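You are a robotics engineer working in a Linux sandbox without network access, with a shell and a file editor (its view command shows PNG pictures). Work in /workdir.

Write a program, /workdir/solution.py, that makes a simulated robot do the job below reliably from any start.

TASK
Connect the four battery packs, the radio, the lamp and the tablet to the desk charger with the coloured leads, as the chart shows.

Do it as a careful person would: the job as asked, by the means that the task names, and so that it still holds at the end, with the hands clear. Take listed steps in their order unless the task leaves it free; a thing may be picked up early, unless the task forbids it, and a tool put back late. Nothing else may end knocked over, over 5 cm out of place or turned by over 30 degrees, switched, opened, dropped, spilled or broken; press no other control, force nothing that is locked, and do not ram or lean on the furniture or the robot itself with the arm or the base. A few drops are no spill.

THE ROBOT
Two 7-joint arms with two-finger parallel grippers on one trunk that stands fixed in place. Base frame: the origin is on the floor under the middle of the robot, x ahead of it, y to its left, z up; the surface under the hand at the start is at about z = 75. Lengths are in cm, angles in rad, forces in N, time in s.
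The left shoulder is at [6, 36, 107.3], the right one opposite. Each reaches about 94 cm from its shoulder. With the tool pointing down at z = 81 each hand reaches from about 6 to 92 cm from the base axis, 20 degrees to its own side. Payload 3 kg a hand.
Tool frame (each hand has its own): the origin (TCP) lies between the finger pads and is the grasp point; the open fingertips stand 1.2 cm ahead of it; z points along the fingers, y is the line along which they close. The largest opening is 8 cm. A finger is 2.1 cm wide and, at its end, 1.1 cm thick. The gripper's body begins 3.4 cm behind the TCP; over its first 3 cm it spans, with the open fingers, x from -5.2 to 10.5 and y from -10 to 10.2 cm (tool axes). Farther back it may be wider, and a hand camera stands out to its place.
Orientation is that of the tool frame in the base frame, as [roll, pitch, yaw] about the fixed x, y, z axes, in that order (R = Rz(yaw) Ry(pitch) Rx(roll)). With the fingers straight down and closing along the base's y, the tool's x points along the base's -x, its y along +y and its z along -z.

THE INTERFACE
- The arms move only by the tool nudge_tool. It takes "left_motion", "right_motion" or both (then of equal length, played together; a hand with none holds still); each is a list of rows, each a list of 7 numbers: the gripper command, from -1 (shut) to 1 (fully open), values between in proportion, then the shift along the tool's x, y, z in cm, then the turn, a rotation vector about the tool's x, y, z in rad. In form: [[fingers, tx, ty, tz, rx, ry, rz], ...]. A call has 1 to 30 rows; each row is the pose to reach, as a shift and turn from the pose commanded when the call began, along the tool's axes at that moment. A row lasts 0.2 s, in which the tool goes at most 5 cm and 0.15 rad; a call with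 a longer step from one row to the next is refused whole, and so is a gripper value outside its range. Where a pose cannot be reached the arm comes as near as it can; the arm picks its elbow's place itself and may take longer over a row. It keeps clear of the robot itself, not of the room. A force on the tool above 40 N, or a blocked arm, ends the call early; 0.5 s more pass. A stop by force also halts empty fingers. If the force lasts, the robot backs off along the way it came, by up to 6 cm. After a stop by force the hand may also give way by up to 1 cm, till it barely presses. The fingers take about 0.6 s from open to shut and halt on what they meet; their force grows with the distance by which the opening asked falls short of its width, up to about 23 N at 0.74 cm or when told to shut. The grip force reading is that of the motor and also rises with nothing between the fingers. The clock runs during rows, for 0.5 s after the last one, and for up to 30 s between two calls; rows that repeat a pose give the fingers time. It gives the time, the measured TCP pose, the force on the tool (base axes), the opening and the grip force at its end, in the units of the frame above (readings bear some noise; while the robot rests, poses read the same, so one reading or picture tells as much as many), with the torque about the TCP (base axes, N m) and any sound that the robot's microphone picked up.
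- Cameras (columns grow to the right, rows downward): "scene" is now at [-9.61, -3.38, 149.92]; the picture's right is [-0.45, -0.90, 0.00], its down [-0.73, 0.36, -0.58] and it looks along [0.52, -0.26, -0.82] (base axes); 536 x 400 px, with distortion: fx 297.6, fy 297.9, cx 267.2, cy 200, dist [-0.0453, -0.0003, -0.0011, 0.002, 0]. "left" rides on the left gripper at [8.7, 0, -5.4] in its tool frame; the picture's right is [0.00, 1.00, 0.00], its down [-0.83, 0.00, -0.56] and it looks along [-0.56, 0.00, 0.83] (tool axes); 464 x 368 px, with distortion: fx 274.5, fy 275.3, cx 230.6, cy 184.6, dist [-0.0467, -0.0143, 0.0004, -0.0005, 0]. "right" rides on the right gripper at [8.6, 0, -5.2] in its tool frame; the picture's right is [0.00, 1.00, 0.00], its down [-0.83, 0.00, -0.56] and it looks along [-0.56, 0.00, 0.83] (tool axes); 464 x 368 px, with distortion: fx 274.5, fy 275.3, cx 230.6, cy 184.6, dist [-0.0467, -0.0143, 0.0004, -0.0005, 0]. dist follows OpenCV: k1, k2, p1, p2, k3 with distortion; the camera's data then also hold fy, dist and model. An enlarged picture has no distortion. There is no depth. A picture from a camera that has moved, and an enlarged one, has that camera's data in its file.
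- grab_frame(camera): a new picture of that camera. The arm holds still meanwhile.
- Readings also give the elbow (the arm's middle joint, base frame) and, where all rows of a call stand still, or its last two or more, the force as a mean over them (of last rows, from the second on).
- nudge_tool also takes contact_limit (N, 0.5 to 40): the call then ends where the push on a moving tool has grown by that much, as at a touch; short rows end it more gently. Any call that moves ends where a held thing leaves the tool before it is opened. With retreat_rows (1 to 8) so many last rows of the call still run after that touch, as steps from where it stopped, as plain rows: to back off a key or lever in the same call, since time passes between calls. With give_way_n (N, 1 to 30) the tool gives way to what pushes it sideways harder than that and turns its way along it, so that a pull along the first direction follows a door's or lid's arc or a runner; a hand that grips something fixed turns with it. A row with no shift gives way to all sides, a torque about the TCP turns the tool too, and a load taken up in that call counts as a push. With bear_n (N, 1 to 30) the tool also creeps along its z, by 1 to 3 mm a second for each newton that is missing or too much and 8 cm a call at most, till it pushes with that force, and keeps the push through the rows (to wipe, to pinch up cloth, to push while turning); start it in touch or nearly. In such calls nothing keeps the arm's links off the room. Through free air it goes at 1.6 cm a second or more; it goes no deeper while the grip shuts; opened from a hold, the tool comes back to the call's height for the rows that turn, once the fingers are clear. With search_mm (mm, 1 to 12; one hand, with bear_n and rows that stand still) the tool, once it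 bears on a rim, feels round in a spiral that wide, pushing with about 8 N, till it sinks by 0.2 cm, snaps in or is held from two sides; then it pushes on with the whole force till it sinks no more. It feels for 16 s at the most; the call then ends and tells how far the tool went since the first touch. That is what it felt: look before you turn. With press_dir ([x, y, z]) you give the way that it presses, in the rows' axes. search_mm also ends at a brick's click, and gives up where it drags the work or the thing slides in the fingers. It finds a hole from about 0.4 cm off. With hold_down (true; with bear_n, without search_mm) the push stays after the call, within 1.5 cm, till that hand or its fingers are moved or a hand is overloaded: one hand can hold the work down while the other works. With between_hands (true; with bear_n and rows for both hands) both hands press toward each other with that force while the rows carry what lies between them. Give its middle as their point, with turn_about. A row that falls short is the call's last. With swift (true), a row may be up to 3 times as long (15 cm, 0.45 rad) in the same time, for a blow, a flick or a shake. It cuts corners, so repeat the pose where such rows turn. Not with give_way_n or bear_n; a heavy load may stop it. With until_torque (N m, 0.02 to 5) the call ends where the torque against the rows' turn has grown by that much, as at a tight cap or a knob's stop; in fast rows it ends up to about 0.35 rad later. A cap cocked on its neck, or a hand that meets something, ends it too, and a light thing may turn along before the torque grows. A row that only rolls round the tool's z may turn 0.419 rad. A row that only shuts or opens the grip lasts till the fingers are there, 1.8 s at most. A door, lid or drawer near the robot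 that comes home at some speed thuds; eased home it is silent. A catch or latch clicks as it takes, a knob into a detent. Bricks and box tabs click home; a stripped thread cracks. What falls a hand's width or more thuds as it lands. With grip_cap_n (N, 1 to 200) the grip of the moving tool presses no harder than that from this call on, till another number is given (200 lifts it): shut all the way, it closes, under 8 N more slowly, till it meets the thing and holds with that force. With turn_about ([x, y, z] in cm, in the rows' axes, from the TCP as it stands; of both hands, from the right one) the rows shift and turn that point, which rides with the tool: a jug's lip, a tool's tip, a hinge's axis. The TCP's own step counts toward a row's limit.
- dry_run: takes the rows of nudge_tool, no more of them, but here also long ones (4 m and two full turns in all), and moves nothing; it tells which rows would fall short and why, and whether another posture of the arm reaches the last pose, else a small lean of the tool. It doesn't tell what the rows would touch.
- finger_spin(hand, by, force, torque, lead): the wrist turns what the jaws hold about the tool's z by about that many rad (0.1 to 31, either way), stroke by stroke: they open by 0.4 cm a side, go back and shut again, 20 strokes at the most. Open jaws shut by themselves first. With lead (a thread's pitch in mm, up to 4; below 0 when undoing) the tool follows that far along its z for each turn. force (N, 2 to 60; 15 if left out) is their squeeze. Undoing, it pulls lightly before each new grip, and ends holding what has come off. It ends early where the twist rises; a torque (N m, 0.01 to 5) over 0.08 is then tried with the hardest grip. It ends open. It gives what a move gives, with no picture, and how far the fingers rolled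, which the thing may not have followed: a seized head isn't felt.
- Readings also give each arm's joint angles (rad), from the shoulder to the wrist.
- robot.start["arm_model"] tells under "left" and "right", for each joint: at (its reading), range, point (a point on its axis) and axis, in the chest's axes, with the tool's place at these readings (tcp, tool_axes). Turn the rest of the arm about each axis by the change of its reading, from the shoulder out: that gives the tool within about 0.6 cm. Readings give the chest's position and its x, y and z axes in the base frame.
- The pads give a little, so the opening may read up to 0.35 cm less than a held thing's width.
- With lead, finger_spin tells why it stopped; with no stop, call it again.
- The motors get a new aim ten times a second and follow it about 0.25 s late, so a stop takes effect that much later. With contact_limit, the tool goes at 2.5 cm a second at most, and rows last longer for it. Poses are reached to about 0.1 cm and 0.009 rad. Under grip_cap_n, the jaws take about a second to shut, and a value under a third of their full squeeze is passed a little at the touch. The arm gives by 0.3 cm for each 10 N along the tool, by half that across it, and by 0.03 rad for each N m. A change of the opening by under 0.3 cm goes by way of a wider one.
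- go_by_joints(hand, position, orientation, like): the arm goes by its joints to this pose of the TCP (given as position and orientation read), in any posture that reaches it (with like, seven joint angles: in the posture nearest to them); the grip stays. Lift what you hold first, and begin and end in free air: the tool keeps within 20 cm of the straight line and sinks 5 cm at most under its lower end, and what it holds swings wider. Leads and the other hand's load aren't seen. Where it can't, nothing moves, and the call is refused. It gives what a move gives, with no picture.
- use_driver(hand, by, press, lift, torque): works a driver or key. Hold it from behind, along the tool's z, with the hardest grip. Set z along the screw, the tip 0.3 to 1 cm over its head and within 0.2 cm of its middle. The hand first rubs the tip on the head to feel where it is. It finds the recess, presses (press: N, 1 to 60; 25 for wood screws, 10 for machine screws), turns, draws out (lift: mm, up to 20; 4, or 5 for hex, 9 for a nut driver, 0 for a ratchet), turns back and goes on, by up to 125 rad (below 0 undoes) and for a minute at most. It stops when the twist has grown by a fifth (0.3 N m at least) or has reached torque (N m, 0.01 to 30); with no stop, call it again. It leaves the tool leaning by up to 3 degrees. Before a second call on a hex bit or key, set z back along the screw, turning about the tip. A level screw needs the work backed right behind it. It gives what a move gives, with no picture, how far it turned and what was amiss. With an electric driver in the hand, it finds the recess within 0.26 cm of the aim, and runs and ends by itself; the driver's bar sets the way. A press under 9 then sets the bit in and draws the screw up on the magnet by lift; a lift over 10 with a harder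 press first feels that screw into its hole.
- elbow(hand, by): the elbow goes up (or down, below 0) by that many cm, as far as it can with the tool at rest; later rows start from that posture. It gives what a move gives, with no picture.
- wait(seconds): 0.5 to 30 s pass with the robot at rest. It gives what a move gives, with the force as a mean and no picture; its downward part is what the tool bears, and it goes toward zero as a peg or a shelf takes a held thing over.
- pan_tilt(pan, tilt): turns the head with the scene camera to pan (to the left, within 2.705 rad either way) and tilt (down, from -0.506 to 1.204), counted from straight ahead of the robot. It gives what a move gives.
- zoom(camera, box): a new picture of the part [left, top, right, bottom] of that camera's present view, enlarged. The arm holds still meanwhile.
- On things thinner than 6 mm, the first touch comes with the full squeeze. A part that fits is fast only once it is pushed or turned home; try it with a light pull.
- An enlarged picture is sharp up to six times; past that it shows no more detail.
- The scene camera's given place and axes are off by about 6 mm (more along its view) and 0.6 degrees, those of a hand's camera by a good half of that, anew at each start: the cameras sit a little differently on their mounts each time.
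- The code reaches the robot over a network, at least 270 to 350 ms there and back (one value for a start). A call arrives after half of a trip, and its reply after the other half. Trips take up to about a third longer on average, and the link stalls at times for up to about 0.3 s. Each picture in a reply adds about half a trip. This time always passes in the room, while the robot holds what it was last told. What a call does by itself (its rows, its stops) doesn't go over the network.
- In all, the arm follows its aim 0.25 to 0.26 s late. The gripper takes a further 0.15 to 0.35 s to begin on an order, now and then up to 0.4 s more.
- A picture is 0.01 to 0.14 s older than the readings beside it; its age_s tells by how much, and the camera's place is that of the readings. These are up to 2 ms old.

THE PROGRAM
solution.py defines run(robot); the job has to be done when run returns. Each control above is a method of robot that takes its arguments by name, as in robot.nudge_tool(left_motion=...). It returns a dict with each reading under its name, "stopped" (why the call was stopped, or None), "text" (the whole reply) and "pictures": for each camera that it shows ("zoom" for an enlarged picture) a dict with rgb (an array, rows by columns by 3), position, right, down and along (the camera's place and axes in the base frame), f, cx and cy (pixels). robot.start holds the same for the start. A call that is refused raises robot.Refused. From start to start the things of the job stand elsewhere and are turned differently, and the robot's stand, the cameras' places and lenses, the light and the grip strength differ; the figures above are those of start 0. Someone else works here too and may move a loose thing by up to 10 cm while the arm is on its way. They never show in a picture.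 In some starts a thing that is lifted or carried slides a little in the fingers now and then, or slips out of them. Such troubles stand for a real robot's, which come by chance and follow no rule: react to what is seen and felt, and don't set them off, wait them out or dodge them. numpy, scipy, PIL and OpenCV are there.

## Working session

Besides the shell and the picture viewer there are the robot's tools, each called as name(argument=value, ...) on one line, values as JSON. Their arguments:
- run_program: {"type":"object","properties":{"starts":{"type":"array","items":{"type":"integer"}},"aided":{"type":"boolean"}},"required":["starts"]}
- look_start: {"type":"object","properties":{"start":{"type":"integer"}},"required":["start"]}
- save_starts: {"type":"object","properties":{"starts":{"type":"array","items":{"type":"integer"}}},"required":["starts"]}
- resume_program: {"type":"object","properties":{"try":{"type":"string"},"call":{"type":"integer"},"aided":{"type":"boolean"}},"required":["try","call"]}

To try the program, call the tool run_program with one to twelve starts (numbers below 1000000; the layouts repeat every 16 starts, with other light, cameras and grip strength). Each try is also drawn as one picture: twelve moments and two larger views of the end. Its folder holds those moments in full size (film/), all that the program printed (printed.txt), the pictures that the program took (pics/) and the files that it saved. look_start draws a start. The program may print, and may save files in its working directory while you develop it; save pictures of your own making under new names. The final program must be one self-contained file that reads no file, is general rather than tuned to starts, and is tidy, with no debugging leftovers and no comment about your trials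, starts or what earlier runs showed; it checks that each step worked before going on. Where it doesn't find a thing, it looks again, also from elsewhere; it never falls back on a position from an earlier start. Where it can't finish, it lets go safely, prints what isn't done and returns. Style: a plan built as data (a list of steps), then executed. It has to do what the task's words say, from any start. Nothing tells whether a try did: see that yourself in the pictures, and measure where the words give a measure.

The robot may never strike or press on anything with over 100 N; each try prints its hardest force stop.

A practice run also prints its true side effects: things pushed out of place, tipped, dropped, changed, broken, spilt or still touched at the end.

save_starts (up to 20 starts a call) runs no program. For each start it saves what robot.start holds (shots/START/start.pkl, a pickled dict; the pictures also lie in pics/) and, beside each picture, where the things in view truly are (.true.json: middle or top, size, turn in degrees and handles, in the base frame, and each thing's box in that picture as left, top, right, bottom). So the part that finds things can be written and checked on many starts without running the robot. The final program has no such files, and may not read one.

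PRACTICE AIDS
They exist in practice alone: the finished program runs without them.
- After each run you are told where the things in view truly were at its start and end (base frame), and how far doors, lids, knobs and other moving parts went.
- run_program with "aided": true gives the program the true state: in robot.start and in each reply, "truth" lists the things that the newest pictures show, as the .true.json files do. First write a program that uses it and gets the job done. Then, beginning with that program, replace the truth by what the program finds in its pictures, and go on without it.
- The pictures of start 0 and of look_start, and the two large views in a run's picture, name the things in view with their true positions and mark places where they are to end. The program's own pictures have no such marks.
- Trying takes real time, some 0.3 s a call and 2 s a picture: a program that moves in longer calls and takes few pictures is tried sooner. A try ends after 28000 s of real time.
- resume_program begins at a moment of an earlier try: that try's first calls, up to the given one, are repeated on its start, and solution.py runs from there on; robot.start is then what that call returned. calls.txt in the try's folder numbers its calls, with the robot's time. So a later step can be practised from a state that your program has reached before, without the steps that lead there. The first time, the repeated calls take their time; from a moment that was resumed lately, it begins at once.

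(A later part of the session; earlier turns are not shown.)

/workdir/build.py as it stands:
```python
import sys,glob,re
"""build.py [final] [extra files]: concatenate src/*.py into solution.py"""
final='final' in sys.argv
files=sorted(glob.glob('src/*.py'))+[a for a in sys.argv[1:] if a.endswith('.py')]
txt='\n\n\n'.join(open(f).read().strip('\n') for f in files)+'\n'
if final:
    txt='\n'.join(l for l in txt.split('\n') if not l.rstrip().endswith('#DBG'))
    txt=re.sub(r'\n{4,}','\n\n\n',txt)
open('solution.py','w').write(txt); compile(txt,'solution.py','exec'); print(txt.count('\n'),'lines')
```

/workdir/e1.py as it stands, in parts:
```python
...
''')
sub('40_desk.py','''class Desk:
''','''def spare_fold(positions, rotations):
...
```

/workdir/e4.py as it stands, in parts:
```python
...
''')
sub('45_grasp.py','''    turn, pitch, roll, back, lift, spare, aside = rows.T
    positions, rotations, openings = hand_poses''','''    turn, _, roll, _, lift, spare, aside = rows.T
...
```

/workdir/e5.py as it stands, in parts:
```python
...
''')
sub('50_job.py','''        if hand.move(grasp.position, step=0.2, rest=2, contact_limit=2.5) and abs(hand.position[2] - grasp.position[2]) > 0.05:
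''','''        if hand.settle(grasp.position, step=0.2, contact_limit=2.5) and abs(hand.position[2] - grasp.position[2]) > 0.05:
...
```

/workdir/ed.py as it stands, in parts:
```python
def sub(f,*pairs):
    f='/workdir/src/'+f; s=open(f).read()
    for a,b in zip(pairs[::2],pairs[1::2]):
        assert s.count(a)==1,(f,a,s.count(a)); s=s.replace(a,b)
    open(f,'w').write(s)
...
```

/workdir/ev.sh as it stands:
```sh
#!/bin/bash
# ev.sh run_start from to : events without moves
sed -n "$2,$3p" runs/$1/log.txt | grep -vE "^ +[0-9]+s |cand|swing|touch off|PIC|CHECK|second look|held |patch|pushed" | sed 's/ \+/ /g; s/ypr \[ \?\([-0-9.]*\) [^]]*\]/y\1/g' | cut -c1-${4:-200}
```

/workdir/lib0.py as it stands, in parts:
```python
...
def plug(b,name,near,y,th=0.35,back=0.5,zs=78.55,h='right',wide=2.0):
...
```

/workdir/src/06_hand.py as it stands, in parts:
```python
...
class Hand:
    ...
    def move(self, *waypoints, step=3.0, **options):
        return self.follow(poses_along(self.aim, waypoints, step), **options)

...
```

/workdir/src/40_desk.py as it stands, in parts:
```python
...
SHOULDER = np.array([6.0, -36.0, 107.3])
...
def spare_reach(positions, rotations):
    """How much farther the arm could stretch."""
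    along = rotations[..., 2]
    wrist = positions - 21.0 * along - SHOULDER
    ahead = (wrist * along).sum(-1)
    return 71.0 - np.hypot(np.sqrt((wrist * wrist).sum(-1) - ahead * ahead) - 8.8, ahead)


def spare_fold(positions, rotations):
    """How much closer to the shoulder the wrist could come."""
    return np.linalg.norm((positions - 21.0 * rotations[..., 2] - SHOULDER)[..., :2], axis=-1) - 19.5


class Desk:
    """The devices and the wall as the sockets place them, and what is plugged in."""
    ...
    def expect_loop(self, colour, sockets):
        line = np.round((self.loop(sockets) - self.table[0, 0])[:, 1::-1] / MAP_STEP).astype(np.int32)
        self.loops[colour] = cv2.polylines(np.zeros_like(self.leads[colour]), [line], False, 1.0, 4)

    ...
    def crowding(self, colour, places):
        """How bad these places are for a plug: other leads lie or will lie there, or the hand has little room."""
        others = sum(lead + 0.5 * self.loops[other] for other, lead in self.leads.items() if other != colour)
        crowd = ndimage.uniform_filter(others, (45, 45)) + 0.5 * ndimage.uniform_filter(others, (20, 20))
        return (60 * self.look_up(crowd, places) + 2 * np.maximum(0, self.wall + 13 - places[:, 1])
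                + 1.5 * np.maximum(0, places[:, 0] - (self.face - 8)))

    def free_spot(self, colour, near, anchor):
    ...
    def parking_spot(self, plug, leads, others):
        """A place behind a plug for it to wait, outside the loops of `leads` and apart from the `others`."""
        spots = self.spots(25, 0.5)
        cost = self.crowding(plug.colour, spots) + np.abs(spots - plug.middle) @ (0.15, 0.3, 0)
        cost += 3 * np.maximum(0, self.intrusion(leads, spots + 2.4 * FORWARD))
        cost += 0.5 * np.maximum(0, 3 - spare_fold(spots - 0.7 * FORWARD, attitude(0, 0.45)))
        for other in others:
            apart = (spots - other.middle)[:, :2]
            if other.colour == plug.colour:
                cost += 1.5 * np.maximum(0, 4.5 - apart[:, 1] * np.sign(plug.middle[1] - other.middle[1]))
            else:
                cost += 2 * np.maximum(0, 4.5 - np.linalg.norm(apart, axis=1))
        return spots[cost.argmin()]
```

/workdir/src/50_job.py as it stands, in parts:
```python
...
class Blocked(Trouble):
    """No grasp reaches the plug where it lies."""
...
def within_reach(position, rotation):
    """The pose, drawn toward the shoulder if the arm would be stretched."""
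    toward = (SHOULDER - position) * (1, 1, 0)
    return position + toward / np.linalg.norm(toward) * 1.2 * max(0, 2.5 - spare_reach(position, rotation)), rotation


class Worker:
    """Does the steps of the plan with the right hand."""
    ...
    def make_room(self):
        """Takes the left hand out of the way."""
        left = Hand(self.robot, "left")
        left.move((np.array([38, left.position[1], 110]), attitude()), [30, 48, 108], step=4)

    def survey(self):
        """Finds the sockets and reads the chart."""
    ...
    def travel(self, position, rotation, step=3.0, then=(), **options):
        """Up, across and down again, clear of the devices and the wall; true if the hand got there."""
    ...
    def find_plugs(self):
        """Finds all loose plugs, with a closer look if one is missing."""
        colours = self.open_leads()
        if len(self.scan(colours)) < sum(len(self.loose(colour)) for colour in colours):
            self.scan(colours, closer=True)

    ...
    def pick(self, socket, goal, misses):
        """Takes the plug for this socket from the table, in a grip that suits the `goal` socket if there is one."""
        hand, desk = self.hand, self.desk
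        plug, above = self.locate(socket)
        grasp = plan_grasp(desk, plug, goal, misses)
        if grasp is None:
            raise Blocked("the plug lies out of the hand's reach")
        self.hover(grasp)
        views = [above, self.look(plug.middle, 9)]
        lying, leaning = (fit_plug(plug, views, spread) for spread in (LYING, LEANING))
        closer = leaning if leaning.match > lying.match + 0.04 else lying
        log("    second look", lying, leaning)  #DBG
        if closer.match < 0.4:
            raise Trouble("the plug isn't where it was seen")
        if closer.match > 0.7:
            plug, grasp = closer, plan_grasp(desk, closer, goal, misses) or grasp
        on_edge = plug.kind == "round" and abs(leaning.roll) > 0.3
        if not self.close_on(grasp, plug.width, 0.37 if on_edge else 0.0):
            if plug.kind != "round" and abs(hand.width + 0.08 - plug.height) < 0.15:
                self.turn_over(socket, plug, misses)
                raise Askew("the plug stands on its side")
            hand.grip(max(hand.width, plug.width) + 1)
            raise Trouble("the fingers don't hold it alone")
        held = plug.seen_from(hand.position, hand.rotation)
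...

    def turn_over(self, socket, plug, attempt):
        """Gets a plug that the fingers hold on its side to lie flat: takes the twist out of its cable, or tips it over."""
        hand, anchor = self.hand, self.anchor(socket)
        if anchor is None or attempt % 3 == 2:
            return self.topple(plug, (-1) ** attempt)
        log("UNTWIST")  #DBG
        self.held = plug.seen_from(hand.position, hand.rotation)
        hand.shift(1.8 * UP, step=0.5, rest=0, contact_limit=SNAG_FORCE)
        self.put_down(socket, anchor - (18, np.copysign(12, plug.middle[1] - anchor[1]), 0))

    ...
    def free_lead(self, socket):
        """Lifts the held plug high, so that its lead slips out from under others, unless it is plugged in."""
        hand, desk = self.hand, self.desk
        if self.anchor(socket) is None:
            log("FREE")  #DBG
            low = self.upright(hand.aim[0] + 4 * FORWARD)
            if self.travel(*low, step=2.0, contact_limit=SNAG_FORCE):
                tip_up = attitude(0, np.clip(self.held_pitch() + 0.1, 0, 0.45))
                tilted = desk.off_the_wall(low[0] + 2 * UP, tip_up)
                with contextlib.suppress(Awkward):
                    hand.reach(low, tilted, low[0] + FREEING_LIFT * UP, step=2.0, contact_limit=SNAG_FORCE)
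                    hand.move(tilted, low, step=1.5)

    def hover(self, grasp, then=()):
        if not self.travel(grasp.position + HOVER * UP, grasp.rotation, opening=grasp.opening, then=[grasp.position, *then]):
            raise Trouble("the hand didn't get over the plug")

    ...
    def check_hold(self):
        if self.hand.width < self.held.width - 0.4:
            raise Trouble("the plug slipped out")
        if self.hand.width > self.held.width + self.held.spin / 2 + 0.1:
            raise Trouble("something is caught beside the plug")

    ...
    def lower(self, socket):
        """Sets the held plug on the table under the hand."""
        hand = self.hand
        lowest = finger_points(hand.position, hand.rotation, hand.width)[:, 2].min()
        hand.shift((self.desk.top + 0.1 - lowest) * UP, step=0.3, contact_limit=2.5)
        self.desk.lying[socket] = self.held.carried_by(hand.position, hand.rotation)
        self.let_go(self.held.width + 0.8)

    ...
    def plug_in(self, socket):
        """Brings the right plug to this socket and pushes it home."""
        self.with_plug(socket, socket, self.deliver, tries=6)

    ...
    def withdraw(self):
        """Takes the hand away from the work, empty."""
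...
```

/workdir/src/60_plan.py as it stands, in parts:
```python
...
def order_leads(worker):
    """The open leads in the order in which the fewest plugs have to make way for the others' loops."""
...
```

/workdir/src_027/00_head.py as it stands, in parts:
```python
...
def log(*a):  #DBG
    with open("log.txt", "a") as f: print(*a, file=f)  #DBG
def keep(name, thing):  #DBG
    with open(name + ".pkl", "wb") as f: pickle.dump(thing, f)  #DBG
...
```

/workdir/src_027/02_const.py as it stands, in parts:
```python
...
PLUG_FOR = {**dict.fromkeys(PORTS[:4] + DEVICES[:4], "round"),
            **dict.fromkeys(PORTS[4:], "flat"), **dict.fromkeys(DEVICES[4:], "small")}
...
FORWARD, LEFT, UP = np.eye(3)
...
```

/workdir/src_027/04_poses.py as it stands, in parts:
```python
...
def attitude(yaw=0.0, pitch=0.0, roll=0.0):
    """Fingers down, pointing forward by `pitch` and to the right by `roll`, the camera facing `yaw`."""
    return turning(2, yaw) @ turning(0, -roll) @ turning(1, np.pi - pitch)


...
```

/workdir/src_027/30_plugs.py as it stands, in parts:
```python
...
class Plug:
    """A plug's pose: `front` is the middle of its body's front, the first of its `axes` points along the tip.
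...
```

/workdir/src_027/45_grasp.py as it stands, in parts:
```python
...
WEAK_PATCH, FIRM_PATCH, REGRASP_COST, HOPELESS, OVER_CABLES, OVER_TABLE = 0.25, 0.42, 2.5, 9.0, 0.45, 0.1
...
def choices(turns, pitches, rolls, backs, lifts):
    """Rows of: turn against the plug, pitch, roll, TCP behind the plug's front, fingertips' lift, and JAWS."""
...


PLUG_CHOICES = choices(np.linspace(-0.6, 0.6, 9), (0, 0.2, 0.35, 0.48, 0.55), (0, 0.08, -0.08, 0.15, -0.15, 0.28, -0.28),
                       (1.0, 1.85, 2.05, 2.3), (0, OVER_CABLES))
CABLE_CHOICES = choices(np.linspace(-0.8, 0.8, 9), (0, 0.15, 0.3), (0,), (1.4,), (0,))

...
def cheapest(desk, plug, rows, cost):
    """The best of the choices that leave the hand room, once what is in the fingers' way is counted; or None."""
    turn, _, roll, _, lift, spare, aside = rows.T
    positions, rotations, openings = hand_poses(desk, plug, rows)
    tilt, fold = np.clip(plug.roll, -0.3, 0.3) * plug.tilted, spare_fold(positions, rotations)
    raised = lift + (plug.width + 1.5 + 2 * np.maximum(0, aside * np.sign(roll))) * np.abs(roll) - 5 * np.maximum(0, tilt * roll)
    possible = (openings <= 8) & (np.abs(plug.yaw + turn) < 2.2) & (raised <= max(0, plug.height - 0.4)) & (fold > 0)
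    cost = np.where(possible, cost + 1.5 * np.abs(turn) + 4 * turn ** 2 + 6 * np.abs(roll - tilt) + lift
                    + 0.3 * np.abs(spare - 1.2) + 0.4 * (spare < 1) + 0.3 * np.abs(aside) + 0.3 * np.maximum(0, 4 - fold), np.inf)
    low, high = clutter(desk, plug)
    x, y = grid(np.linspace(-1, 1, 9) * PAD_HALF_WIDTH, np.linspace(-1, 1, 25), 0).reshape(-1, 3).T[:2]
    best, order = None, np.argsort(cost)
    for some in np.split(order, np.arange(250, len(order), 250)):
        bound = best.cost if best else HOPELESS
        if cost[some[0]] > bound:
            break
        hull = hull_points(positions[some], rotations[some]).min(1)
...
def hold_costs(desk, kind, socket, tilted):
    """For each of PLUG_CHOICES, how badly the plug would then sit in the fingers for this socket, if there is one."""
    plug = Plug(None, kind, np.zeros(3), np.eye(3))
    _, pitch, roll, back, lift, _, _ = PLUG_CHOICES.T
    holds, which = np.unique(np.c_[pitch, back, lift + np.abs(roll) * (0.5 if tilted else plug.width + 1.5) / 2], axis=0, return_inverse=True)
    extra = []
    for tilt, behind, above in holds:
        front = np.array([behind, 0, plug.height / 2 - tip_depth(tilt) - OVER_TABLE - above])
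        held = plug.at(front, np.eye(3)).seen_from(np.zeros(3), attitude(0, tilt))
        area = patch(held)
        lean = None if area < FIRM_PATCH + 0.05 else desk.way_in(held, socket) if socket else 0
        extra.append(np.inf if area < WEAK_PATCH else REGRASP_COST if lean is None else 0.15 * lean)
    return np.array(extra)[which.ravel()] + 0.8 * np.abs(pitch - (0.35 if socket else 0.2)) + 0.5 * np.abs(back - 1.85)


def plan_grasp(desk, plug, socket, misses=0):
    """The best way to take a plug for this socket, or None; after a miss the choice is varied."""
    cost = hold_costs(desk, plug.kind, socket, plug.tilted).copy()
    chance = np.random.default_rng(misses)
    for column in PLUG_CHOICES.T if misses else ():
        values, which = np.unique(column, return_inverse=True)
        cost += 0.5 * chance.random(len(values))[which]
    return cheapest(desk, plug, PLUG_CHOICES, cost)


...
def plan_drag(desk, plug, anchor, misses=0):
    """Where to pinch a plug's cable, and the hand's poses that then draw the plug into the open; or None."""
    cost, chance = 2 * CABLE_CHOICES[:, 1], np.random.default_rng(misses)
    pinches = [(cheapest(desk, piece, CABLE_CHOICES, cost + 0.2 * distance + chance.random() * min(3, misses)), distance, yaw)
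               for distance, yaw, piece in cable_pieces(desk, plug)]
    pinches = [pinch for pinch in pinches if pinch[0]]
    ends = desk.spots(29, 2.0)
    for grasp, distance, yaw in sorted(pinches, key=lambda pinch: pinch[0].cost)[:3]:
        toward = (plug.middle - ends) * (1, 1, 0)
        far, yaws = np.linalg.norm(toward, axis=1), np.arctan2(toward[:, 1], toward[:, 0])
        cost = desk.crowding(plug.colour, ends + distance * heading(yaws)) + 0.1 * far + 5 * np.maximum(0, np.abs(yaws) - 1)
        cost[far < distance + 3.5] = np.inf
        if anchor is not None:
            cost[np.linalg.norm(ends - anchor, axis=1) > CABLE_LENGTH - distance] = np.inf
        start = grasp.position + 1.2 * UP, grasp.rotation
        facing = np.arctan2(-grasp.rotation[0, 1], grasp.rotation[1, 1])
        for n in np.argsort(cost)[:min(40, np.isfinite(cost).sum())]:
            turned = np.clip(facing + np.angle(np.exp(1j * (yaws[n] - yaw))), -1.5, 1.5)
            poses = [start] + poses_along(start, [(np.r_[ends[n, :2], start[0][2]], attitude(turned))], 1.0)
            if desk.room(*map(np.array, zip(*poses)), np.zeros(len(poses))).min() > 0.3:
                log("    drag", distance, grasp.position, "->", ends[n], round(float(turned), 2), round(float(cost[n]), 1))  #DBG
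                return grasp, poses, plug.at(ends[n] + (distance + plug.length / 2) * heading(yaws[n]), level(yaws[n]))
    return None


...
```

```bash
cd /workdir && cp -r src src_028 && python - <<'E'
from ed import *
sub('45_grasp.py',
'''PLUG_CHOICES = choices(np.linspace(-0.6, 0.6, 9), (0, 0.2, 0.35, 0.48, 0.55), (0, 0.08, -0.08, 0.15, -0.15, 0.28, -0.28),
                       (1.0, 1.85, 2.05, 2.3), (0, OVER_CABLES))
CABLE_CHOICES = choices(np.linspace(-0.8, 0.8, 9), (0, 0.15, 0.3), (0,), (1.4,), (0,))''',
'''PLUG_CHOICES = choices(np.linspace(-0.6, 0.6, 9), (-0.3, 0, 0.2, 0.35, 0.48, 0.55),
                       (0, 0.08, -0.08, 0.15, -0.15, 0.28, -0.28), (1.0, 1.85, 2.05, 2.3), (0, OVER_CABLES))
CABLE_CHOICES = choices(np.linspace(-0.8, 0.8, 9), (-0.25, 0, 0.15, 0.3), (0,), (1.4,), (0,))''',
'''    cost = np.where(possible, cost + 1.5 * np.abs(turn) + 4 * turn ** 2 + 6 * np.abs(roll - tilt) + lift
                    + 0.3 * np.abs(spare - 1.2) + 0.4 * (spare < 1) + 0.3 * np.abs(aside) + 0.3 * np.maximum(0, 4 - fold), np.inf)''',
'''    cramped = np.maximum(0, 9 - fold) ** 2 * (0.1 if plug.kind == "cable" else 0.025)
    cost = np.where(possible, cost + 1.5 * np.abs(turn) + 4 * turn ** 2 + 6 * np.abs(roll - tilt) + lift + cramped
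                    + 0.3 * np.abs(spare - 1.2) + 0.4 * (spare < 1) + 0.3 * np.abs(aside), np.inf)''',
'''    return np.array(extra)[which.ravel()] + 0.8 * np.abs(pitch - (0.35 if socket else 0.2)) + 0.5 * np.abs(back - 1.85)''',
'''    unusual = 0.8 * np.abs(pitch - (0.35 if socket else 0.2)) + 0.8 * (pitch < 0) + 0.5 * np.abs(back - 1.85)
    return np.array(extra)[which.ravel()] + unusual''',
'''def plan_grasp(desk, plug, socket, misses=0):
    """The best way to take a plug for this socket, or None; after a miss the choice is varied."""
    cost = hold_costs(desk, plug.kind, socket, plug.tilted).copy()''',
'''def plan_grasp(desk, plug, socket, misses=0, most_pitch=np.inf):
    """The best way to take a plug for this socket, or None; after a miss the choice is varied."""
    cost = np.where(PLUG_CHOICES[:, 1] <= most_pitch, hold_costs(desk, plug.kind, socket, plug.tilted), np.inf)''',
'''    cost, chance = 2 * CABLE_CHOICES[:, 1], np.random.default_rng(misses)''',
'''    cost, chance = 2 * np.abs(CABLE_CHOICES[:, 1]), np.random.default_rng(misses)''',
'''        cost[far < distance + 3.5] = np.inf''',
'''        cost[(far < distance + 3.5) | (spare_fold(ends, attitude()) < 9)] = np.inf''')
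sub('40_desk.py',
'''                + 1.5 * np.maximum(0, places[:, 0] - (self.face - 8)))''',
'''                + 1.5 * np.maximum(0, places[:, 0] - (self.face - 8))
                + 0.06 * np.maximum(0, 8 - spare_fold(places - 0.7 * FORWARD, attitude(0, 0.45))) ** 2)''',
'''        cost += 0.5 * np.maximum(0, 3 - spare_fold(spots - 0.7 * FORWARD, attitude(0, 0.45)))
''','')
sub('50_job.py',
'''    """The pose, drawn toward the shoulder if the arm would be stretched."""
    toward = (SHOULDER - position) * (1, 1, 0)
    return position + toward / np.linalg.norm(toward) * 1.2 * max(0, 2.5 - spare_reach(position, rotation)), rotation''',
'''    """The pose, drawn toward the shoulder if the arm would be stretched, or away from it if the arm would be cramped."""
    toward = (SHOULDER - position) * (1, 1, 0)
    shift = 1.2 * max(0, 2.5 - spare_reach(position, rotation)) - max(0, 13 - spare_fold(position, rotation))
    return position + toward / np.linalg.norm(toward) * shift, rotation''',
'''        grasp = plan_grasp(desk, plug, goal, misses)
        if grasp is None:
            raise Blocked("the plug lies out of the hand's reach")
        self.hover(grasp)
        views''','''        grasp, most_pitch = self.approach(plug, goal, misses)
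        views''',
'''plan_grasp(desk, closer, goal, misses) or grasp''','''plan_grasp(desk, closer, goal, misses, most_pitch) or grasp''',
'''    def turn_over(self, socket, plug, attempt):''','''    def approach(self, plug, goal, misses):
        """Brings the hand over a plug, with less pitch if the arm is cramped; gives the grasp and the pitch allowed."""
        for most_pitch in (0.6, 0.25, 0.1, -0.1):
            grasp = plan_grasp(self.desk, plug, goal, misses, most_pitch)
            if grasp:
                with contextlib.suppress(Awkward):
                    self.hover(grasp)
                    return grasp, most_pitch
        raise Blocked("the plug lies out of the hand's reach")

    def turn_over(self, socket, plug, attempt):''',
'''                    hand.move(tilted, low, step=1.5)
''','''                    hand.move(tilted, low, step=1.5)
            self.check_hold()
''')
E
grep -n "within_reach" src/*.py
```

```text
src/50_job.py:26:def within_reach(position, rotation):
src/50_job.py:65:                pose = within_reach(*pose_to_see(target - 1.4 * UP, 19, attitude(*angles)))
src/50_job.py:163:        self.travel(*desk.off_the_wall(*within_reach(eye - rotation @ CAMERA_IN_TOOL, rotation)), opening=8)
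src/50_job.py:560:                        self.travel(*desk.off_the_wall(*within_reach(middle + offset, attitude(0, pitch))), opening=8)
```

```bash
cd /workdir && grep -n "DONE" runs/028_start177/log.txt | tr '\n' ' '; grep -nE " 11(6[0-9]|7[0-3])\.[0-9]" runs/028_start177/calls.txt | cut -c1-120; head -3 runs/028_start177/calls.txt | cut -c1-200; cat > mkres.py <<'E'
# mkres.py run_start 'loose sockets comma separated' -> xp_res.py : continue a try with its survey data inlined
import sys,pickle,re,numpy as np
d=sys.argv[1]; loose=sys.argv[2].split(',')
mount,sock=pickle.load(open(f'runs/{d}/desk.pkl','rb')); tint=pickle.load(open(f'runs/{d}/tint.pkl','rb'))
open('xp_res.py','w').write(f'''
def _survey(self):
    self.hand.mount = np.array({mount.tolist()}); self.tint = np.array({tint.tolist()})
    sockets = {{k: np.array(v) for k, v in {({k:v.tolist() for k,v in sock.items()})}.items()}}
    self.desk = Desk(sockets); self.hand.arm.wall = self.desk.wall; keep("desk", (self.hand.mount, sockets)); keep("tint", self.tint)
    for colour,(port,device) in {{'red': ('port 4', 'pack 3'), 'orange': ('port A', 'lamp'), 'yellow': ('port 3', 'pack 4'), 'green': ('port C', 'tablet'), 'blue': ('port 2', 'pack 1'), 'purple': ('port B', 'radio'), 'black': ('port 1', 'pack 2')}}.items():
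        self.colour_of.update({{port: colour, device: colour}}); self.partner.update({{port: device, device: port}}); self.desk.expect_loop(colour,(port,device))
    for s in sockets:
        if s not in {loose}: self.desk.plugged[s] = Plug(self.colour_of[s], PLUG_FOR[s], sockets[s], np.eye(3))
Worker.survey = _survey
Worker.make_room = lambda self: None
''')
E
```

```text
478:DONE port 1 571:DONE pack 2 625:DONE port 2 674:DONE pack 1 729:DONE port B 780:DONE radio 831:DONE port 4 894:DONE pack 3 950:DONE pack 4 993:DONE port 3 1146:DONE lamp 1186:DONE port A 480:480 1161.1 s nudge_tool
481:481 1163.5 s nudge_tool
482:482 1165.8 s go_by_joints
483:483 1168.6 s nudge_tool
484:484 1169.0 s zoom
485:485 1172.9 s nudge_tool
1 4.7 s nudge_tool
2 8.0 s nudge_tool
3 8.3 s grab_frame
```

```bash
cd /workdir && python mkres.py 028_start177 "lamp,port A,tablet,port C" && python build.py xp_res.py
```

```text
1878 lines
```

resume_program(try="028_start177", call=482)

```text
start 177: the program crashed; ended at 1182 s after 7 calls; force stops 0; side effects: none; picture: runs/029_start177/film.png
truly, at the start (base frame, cm): yellow charging lead middle [43.0, 9.7, 75.2]; yellow barrel plug middle [55.3, 9.3, 75.5], turned -103.0 degrees; yellow barrel plug middle [54.2, 4.6, 75.5], turned -103.0 degrees; black charging lead middle [44.7, -13.6, 75.3]; black barrel plug middle [54.5, -6.2, 75.5], turned -63.0 degrees; black barrel plug middle [56.7, -10.5, 75.5], turned -63.0 degrees; red charging lead middle [33.1, -19.1, 75.3]; red barrel plug middle [45.1, -14.5, 75.5], turned -75.0 degrees; red barrel plug middle [44.5, -19.1, 75.6], turned -69.0 degrees; blue charging lead middle [41.2, -23.9, 75.3]; blue barrel plug middle [52.0, -20.5, 75.5], turned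 -86.0 degrees; blue barrel plug middle [54.2, -24.5, 75.5], turned -83.0 degrees; green charging lead middle [40.3, -37.5, 75.2]; green flat plug middle [52.5, -35.7, 75.4], turned -93.0 degrees; green small plug middle [52.1, -40.5, 75.4], turned -93.0 degrees; orange charging lead middle [35.2, -54.0, 75.2]
truly, at the end (base frame, cm): yellow charging lead middle [44.8, -12.8, 77.1]; yellow barrel plug middle [55.3, -20.3, 78.6], turned -90.0 degrees; yellow barrel plug middle [55.3, -6.5, 78.6], turned -90.0 degrees; black charging lead middle [44.0, -6.0, 76.7]; black barrel plug middle [55.3, 0.3, 78.6], turned -90.0 degrees; black barrel plug middle [55.3, -14.5, 78.6], turned -91.0 degrees; red charging lead middle [39.6, -22.7, 75.9]; red barrel plug middle [38.0, -8.0, 75.5], turned -8.0 degrees; red barrel plug middle [55.3, -23.2, 78.5], turned -89.0 degrees; blue charging lead middle [45.7, -7.6, 76.9]; blue barrel plug middle [55.3, -17.4, 78.5], turned -91.0 degrees; blue barrel plug middle [55.3, 3.7, 78.6], turned -90.0 degrees; green charging lead middle [28.9, -33.6, 75.2]; green flat plug middle [40.7, -28.1, 75.4], turned -71.0 degrees; green small plug middle [40.2, -40.7, 75.5], turned -110.0 degrees; orange charging lead middle [35.2, -53.9, 75.2]
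Traceback (most recent call last):
  File "solution.py", line 1857, in run
    execute(worker, planner(worker))
    ~~~~~~~^^^^^^^^^^^^^^^^^^^^^^^^^
  File "solution.py", line 1842, in execute
    step.action(worker, step.socket)
    ~~~~~~~~~~~^^^^^^^^^^^^^^^^^^^^^
  File "solution.py", line 1710, in park
    self.with_plug(socket, None, self.slide_back, tries=3)
    ~~~~~~~~~~~~~~^^^^^^^^^^^^^^^^^^^^^^^^^^^^^^^^^^^^^^^^
  File "solution.py", line 1674, in with_plug
    self.pick(socket, goal, misses)
    ~~~~~~~~~^^^^^^^^^^^^^^^^^^^^^^
  File "solution.py", line 1427, in pick
    plug, above = self.locate(socket)
                  ~~~~~~~~~~~^^^^^^^^
  File "solution.py", line 1415, in locate
    view = self.look_down(place, 24, 26)
  File "solution.py", line 1336, in look_down
    view = self.look(place if span else None, span)
  File "solution.py", line 1322, in look
    view, desk = self.hand.picture(target, span), self.desk
                 ~~~~~~~~~~~~~~~~~^^^^^^^^^^^^^^
  File "solution.py", line 299, in picture
    lens = self.robot.start["pictures"][self.side]
           ~~~~~~~~~~~~~~~~~~~~~~~~~~~~^^^^^^^^^^^
KeyError: 'right'
```

```bash
cd /workdir && cat > xp5.py <<'E'
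def run(robot):
    worker = Worker(robot)
    worker.make_room(); worker.survey(); worker.find_plugs(); worker.order = order_leads(worker)
    desk = worker.desk
    for socket, spot, yaw in (("port C", (33, -27), 0.5), ("tablet", (31.5, -35), 0.8), ("port 4", (31, -19), -0.5)):
        try:
            worker.pick(socket, None, 0)
            worker.travel(np.array([*spot, desk.top + 4.5]), attitude(yaw, -0.25), step=2.0)
            worker.lower(socket)
        except Trouble as t:
            log("SETUP", t)
            if worker.held: worker.lower(socket)
    log("SETUP OVER")
    worker.find_plugs()
    for socket in ("port C", "tablet", "port 4"):
        try: worker.plug_in(socket)
        except Trouble as t: log("GAVE UP", t)
    worker.withdraw()
E
python build.py xp5.py
```

```text
1886 lines
```

run_program(starts=[177,12])

```text
start 177: the program ran to its end; ended at 587 s after 248 calls; force stops 0; side effects: none; picture: runs/030_start177/film.png
truly, at the start (base frame, cm): yellow charging lead middle [43.0, 9.7, 75.2]; yellow barrel plug middle [55.3, 9.3, 75.5], turned -103.0 degrees; yellow barrel plug middle [54.2, 4.6, 75.5], turned -103.0 degrees; black charging lead middle [44.7, -13.6, 75.3]; black barrel plug middle [54.5, -6.2, 75.5], turned -63.0 degrees; black barrel plug middle [56.7, -10.5, 75.5], turned -63.0 degrees; red charging lead middle [33.1, -19.1, 75.3]; red barrel plug middle [45.1, -14.5, 75.5], turned -75.0 degrees; red barrel plug middle [44.5, -19.1, 75.6], turned -69.0 degrees; blue charging lead middle [41.2, -23.9, 75.3]; blue barrel plug middle [52.0, -20.5, 75.5], turned -86.0 degrees; blue barrel plug middle [54.2, -24.5, 75.5], turned -83.0 degrees; green charging lead middle [40.3, -37.5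, 75.2]; green flat plug middle [52.5, -35.7, 75.4], turned -93.0 degrees; green small plug middle [52.1, -40.5, 75.4], turned -93.0 degrees; orange charging lead middle [35.2, -54.0, 75.2]
truly, at the end (base frame, cm): yellow charging lead middle [43.0, 9.7, 75.2]; yellow barrel plug middle [55.3, 9.3, 75.5], turned -103.0 degrees; yellow barrel plug middle [54.2, 4.6, 75.5], turned -103.0 degrees; black charging lead middle [35.6, -17.0, 75.3]; black barrel plug middle [43.8, -8.7, 75.5], turned -69.0 degrees; black barrel plug middle [47.3, -11.9, 75.5], turned -57.0 degrees; red charging lead middle [40.8, -23.6, 76.0]; red barrel plug middle [55.3, -23.2, 78.6], turned -90.0 degrees; red barrel plug middle [45.8, -19.1, 75.5], turned -31.0 degrees; blue charging lead middle [41.2, -24.6, 75.3]; blue barrel plug middle [52.3, -20.4, 75.5], turned -86.0 degrees; blue barrel plug middle [53.8, -24.5, 75.5], turned -84.0 degrees; green charging lead middle [45.8, -46.3, 76.7]; green flat plug middle [55.3, -32.9, 78.6], turned -90.0 degrees; green small plug middle [55.1, -60.5, 78.6], turned -96.0 degrees; orange charging lead middle [35.2, -54.0, 75.2]

start 12: the program ran to its end; ended at 499 s after 202 calls; force stops 0; side effects: none; picture: runs/030_start12/film.png
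truly, at the start (base frame, cm): yellow charging lead middle [40.7, 6.9, 75.2]; yellow barrel plug middle [52.6, 10.1, 75.5], turned -86.0 degrees; yellow barrel plug middle [52.9, 5.3, 75.5], turned -86.0 degrees; black charging lead middle [35.2, -8.7, 75.2]; black barrel plug middle [47.5, -8.1, 75.5], turned -99.0 degrees; black barrel plug middle [46.8, -12.9, 75.5], turned -99.0 degrees; red charging lead middle [35.8, -20.4, 75.2]; red barrel plug middle [47.6, -16.9, 75.5], turned -85.0 degrees; red barrel plug middle [48.1, -21.7, 75.5], turned -85.0 degrees; blue charging lead middle [42.7, -33.6, 75.2]; blue barrel plug middle [54.3, -32.6, 75.5], turned -84.0 degrees; blue barrel plug middle [54.8, -37.3, 75.5], turned -83.0 degrees; green charging lead middle [35.9, -38.3, 75.2]; green flat plug middle [48.2, -37.7, 75.4], turned -99.0 degrees; green small plug middle [47.4, -42.4, 75.4], turned -99.0 degrees; orange charging lead middle [32.8, -47.7, 75.2]
truly, at the end (base frame, cm): yellow charging lead middle [40.7, 6.9, 75.2]; yellow barrel plug middle [52.6, 10.1, 75.5], turned -86.0 degrees; yellow barrel plug middle [52.9, 5.3, 75.5], turned -86.0 degrees; black charging lead middle [35.2, -8.7, 75.2]; black barrel plug middle [47.5, -8.1, 75.5], turned -99.0 degrees; black barrel plug middle [46.8, -12.9, 75.5], turned -99.0 degrees; red charging lead middle [42.7, -25.1, 75.9]; red barrel plug middle [55.3, -23.2, 78.6], turned -90.0 degrees; red barrel plug middle [50.5, -19.4, 75.5], turned -35.0 degrees; blue charging lead middle [42.9, -36.7, 75.2]; blue barrel plug middle [54.2, -32.7, 75.5], turned -67.0 degrees; blue barrel plug middle [55.2, -37.3, 75.5], turned -76.0 degrees; green charging lead middle [45.9, -46.2, 77.0]; green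 flat plug middle [55.2, -32.9, 78.6], turned -92.0 degrees; green small plug middle [55.1, -60.5, 78.6], turned -97.0 degrees; orange charging lead middle [32.8, -47.8, 75.2]
```

```bash
cd /workdir && for s in 177 12; do n=$(grep -n "SETUP OVER" runs/030_start$s/log.txt | cut -d: -f1); grep SETUP runs/030_start$s/log.txt; ./ev.sh 030_start$s $n 9999 130 | grep -vE "found" | head -45; grep "swing" runs/030_start$s/log.txt | awk '$3<0.3' | head; done
```

```text
SETUP OVER
SETUP OVER
STEP deliver port C green misses 0
 grasp green flat [ 34.27 -26. 75.52] y0.74 m0.95 ([0.0, 0.35, 0.0, 2.05, 0.0, 1.2, 0.3], 1.91)
 grasp green flat [ 34.27 -26. 75.52] y0.74 m0.95 ([0.0, 0.2, -0.08, 2.3, 0.0, 1.2, 0.0], 2.02)
 grasp green flat [ 34.27 -26. 75.52] y0.74 m0.95 ([0.0, 0.0, 0.0, 1.85, 0.45, 1.2, 0.0], 3.55)
 grasp green flat [ 34.21 -26. 75.68] y0.73 m0.94 ([0.0, 0.0, 0.0, 1.85, 0.45, 1.2, 0.0], 3.59)
 grasp green small [ 33.6 -33.63 75.48] y0.97 m0.00 ([0.15, 0.55, 0.0, 2.05, 0.0, 1.2, 0.0], 2.16)
TROUBLE the plug needs a better grip
STEP deliver port C green misses 0
 grasp green flat [ 46.61 -34.85 75.51] y-0.17 m0.96 ([0.3, 0.35, 0.0, 1.85, 0.0, 1.2, 0.0], 0.81)
 grasp green flat [ 46.61 -34.83 75.45] y-0.17 m0.92 ([0.3, 0.35, 0.0, 1.85, 0.0, 1.2, 0.0], 0.81)
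 grasp green small [ 43.56 -37.27 75.52] y0. m0.00 ([0.0, 0.48, 0.0, 2.05, 0.0, 1.2, 0.0], 1.58)
DONE port C
STEP deliver tablet green misses 0
 grasp green small [ 48.33 -41.76 75.5 ] y-0.36 m0.96 ([0.0, 0.55, 0.0, 2.05, 0.0, 1.2, 0.0], 1.26)
 grasp green small [ 48.34 -41.76 75.46] y-0.36 m0.93 ([0.0, 0.55, 0.0, 2.05, 0.0, 1.2, 0.0], 1.26)
DONE tablet
STEP deliver port 4 red misses 0
 grasp red round [ 33.45 -18.16 75.6 ] y-0.52 m0.92 ([0.0, 0.35, 0.0, 1.85, 0.0, 1.2, 0.0], 0.15)
 grasp red round [ 33.35 -18.11 75.6 ] y-0.5 m0.81 ([0.0, 0.35, 0.0, 1.85, 0.0, 1.2, 0.0], 0.15)
TROUBLE the fingers don't hold it alone
STEP deliver port 4 red misses 1
 grasp red round [ 33.51 -18.07 75.6 ] y-0.52 m0.92 ([0.0, 0.35, 0.0, 1.85, 0.0, 1.2, 0.0], 1.85)
 grasp red round [ 33.38 -18.01 75.65] y-0.49 m0.81 ([0.0, 0.35, 0.0, 1.85, 0.0, 1.2, 0.0], 1.78)
TROUBLE the fingers don't hold it alone
 grasp red cable [ 30.04 -15.95 75.24] y-0.22 m0.00 ([0.0, 0.0, 0.0, 1.4, 0.0, 1.2, 0.3], 1.98)
 grasp red cable [ 29.43 -15.72 75.24] y-0.13 m0.00 ([0.0, 0.0, 0.0, 1.4, 0.0, 0.55, 0.0], 2.55)
 grasp red cable [ 28.05 -15.38 75.24] y0.12 m0.00 ([0.0, 0.0, 0.0, 1.4, 0.0, 0.55, 0.0], 2.5)
 grasp red cable [ 27.15 -15.36 75.24] y0.25 m0.00 ([-0.2, 0.3, 0.0, 1.4, 0.0, 1.2, 0.3], 7.55)
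 grasp red cable [ 26.39 -15.44 75.24] y0.38 m0.00 None
 grasp red cable [ 25.11 -15.79 75.24] y0.57 m0.00 None
 drag 4 [ 28.74 -15.35 76.34] -> [27.46 -6.08 75.04] -1.16 2.2
STEP deliver port 4 red misses 2
 grasp red round [ 33.23 -10.22 75.57] y-0.6 m0.94 ([0.0, 0.2, 0.0, 2.05, 0.45, 1.2, 0.0], 2.26)
 grasp red round [ 33.12 -10.17 75.55] y-0.55 m0.87 ([0.0, 0.35, 0.0, 2.05, 0.0, 1.2, 0.0], 2.21)
 grasp red round [ 45.65 -19.23 75.58] y0.3 m0.00 ([0.0, 0.2, 0.0, 1.85, 0.45, 1.2, 0.0], 0.83)
DONE port 4
    swing 1 -0.33 [ 32.55 -27.16  81.12]
    swing 2 -0.22 [ 32.55 -27.16  81.12]
    swing 0 -0.1 [ 32.63 -27.62  81.23]
    swing 0 -0.1 [ 32.63 -27.62  81.23]
SETUP OVER
SETUP OVER
STEP deliver port C green misses 0
 grasp green flat [ 34.93 -24.53 75.46] y0.83 m0.96 ([0.0, 0.35, 0.0, 2.05, 0.0, 1.2, -0.3], 0.97)
 grasp green flat [ 34.93 -24.53 75.46] y0.83 m0.96 ([0.0, 0.2, -0.08, 1.85, 0.0, 1.2, -0.3], 1.38)
 grasp green flat [ 34.94 -24.52 75.42] y0.83 m0.94 ([0.0, 0.2, -0.08, 1.85, 0.0, 1.2, -0.3], 1.36)
 grasp green small [ 33.5 -34.17 75.46] y0.8 m0.00 ([0.0, 0.48, -0.08, 1.85, 0.0, 1.2, 0.0], 3.39)
 searched ['snap'] [-0.03 0.04 -0.06]
DONE port C
STEP deliver tablet green misses 0
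 grasp green small [ 33.53 -34.18 75.48] y0.79 m0.96 ([0.3, 0.55, 0.0, 2.05, 0.0, 1.2, 0.0], 2.79)
 grasp green small [ 33.53 -34.18 75.48] y0.79 m0.96 ([0.0, 0.0, 0.0, 1.85, 0.0, 1.2, 0.0], 2.91)
 grasp green small [ 33.53 -34.18 75.48] y0.79 m0.96 ([0.0, 0.0, 0.0, 1.85, 0.0, 1.2, 0.0], 2.91)
 grasp green small [ 33.53 -34.18 75.48] y0.79 m0.96 ([0.0, -0.3, 0.0, 1.85, 0.0, 1.2, 0.0], 3.82)
 grasp green small [ 33.53 -34.18 75.48] y0.78 m0.94 ([0.0, -0.3, 0.0, 1.85, 0.0, 1.2, 0.0], 3.82)
TROUBLE the plug needs a better grip
STEP deliver tablet green misses 0
 grasp green small [ 49.98 -53.43 75.48] y0.02 m0.96 ([0.0, 0.55, 0.0, 2.05, 0.0, 1.2, 0.0], 1.26)
 grasp green small [ 49.98 -53.41 75.44] y0.03 m0.91 ([0.0, 0.55, 0.0, 2.05, 0.0, 1.2, 0.0], 1.27)
 searched ['snap'] [-0.06 0.04 -0. ]
DONE tablet
STEP deliver port 4 red misses 0
 grasp red round [ 32.69 -13.81 75.54] y0.38 m0.96 ([0.0, 0.2, 0.0, 1.85, 0.0, 1.2, 0.0], 0.12)
 grasp red round [ 32.68 -13.8 75.51] y0.38 m0.91 ([0.0, 0.35, 0.0, 1.85, 0.0, 1.2, 0.0], 0.13)
 grasp red round [ 41.95 -21.46 75.53] y0.18 m0.00 ([0.0, 0.35, 0.0, 1.85, 0.0, 1.2, 0.0], 0.0)
DONE port 4
    swing 1 -0.04 [ 33.77 -26.25  81.1 ]
    swing 2 0.06 [ 33.77 -26.25  81.1 ]
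    swing 0 0.28 [ 33.98 -26.16  81.2 ]
    swing 1 -0.47 [ 32.24 -35.74  81.18]
    swing 3 -0.28 [ 32.24 -35.74  81.18]
    swing 0 -0.05 [ 32.22 -35.48  80.81]
    swing 0 -0.04 [ 32.22 -35.48  80.81]
    swing 0 -0.04 [ 32.22 -35.48  80.81]
    swing 0 -0.04 [ 32.22 -35.48  80.81]
```

```bash
cd /workdir && python build.py
```

```text
1866 lines
```

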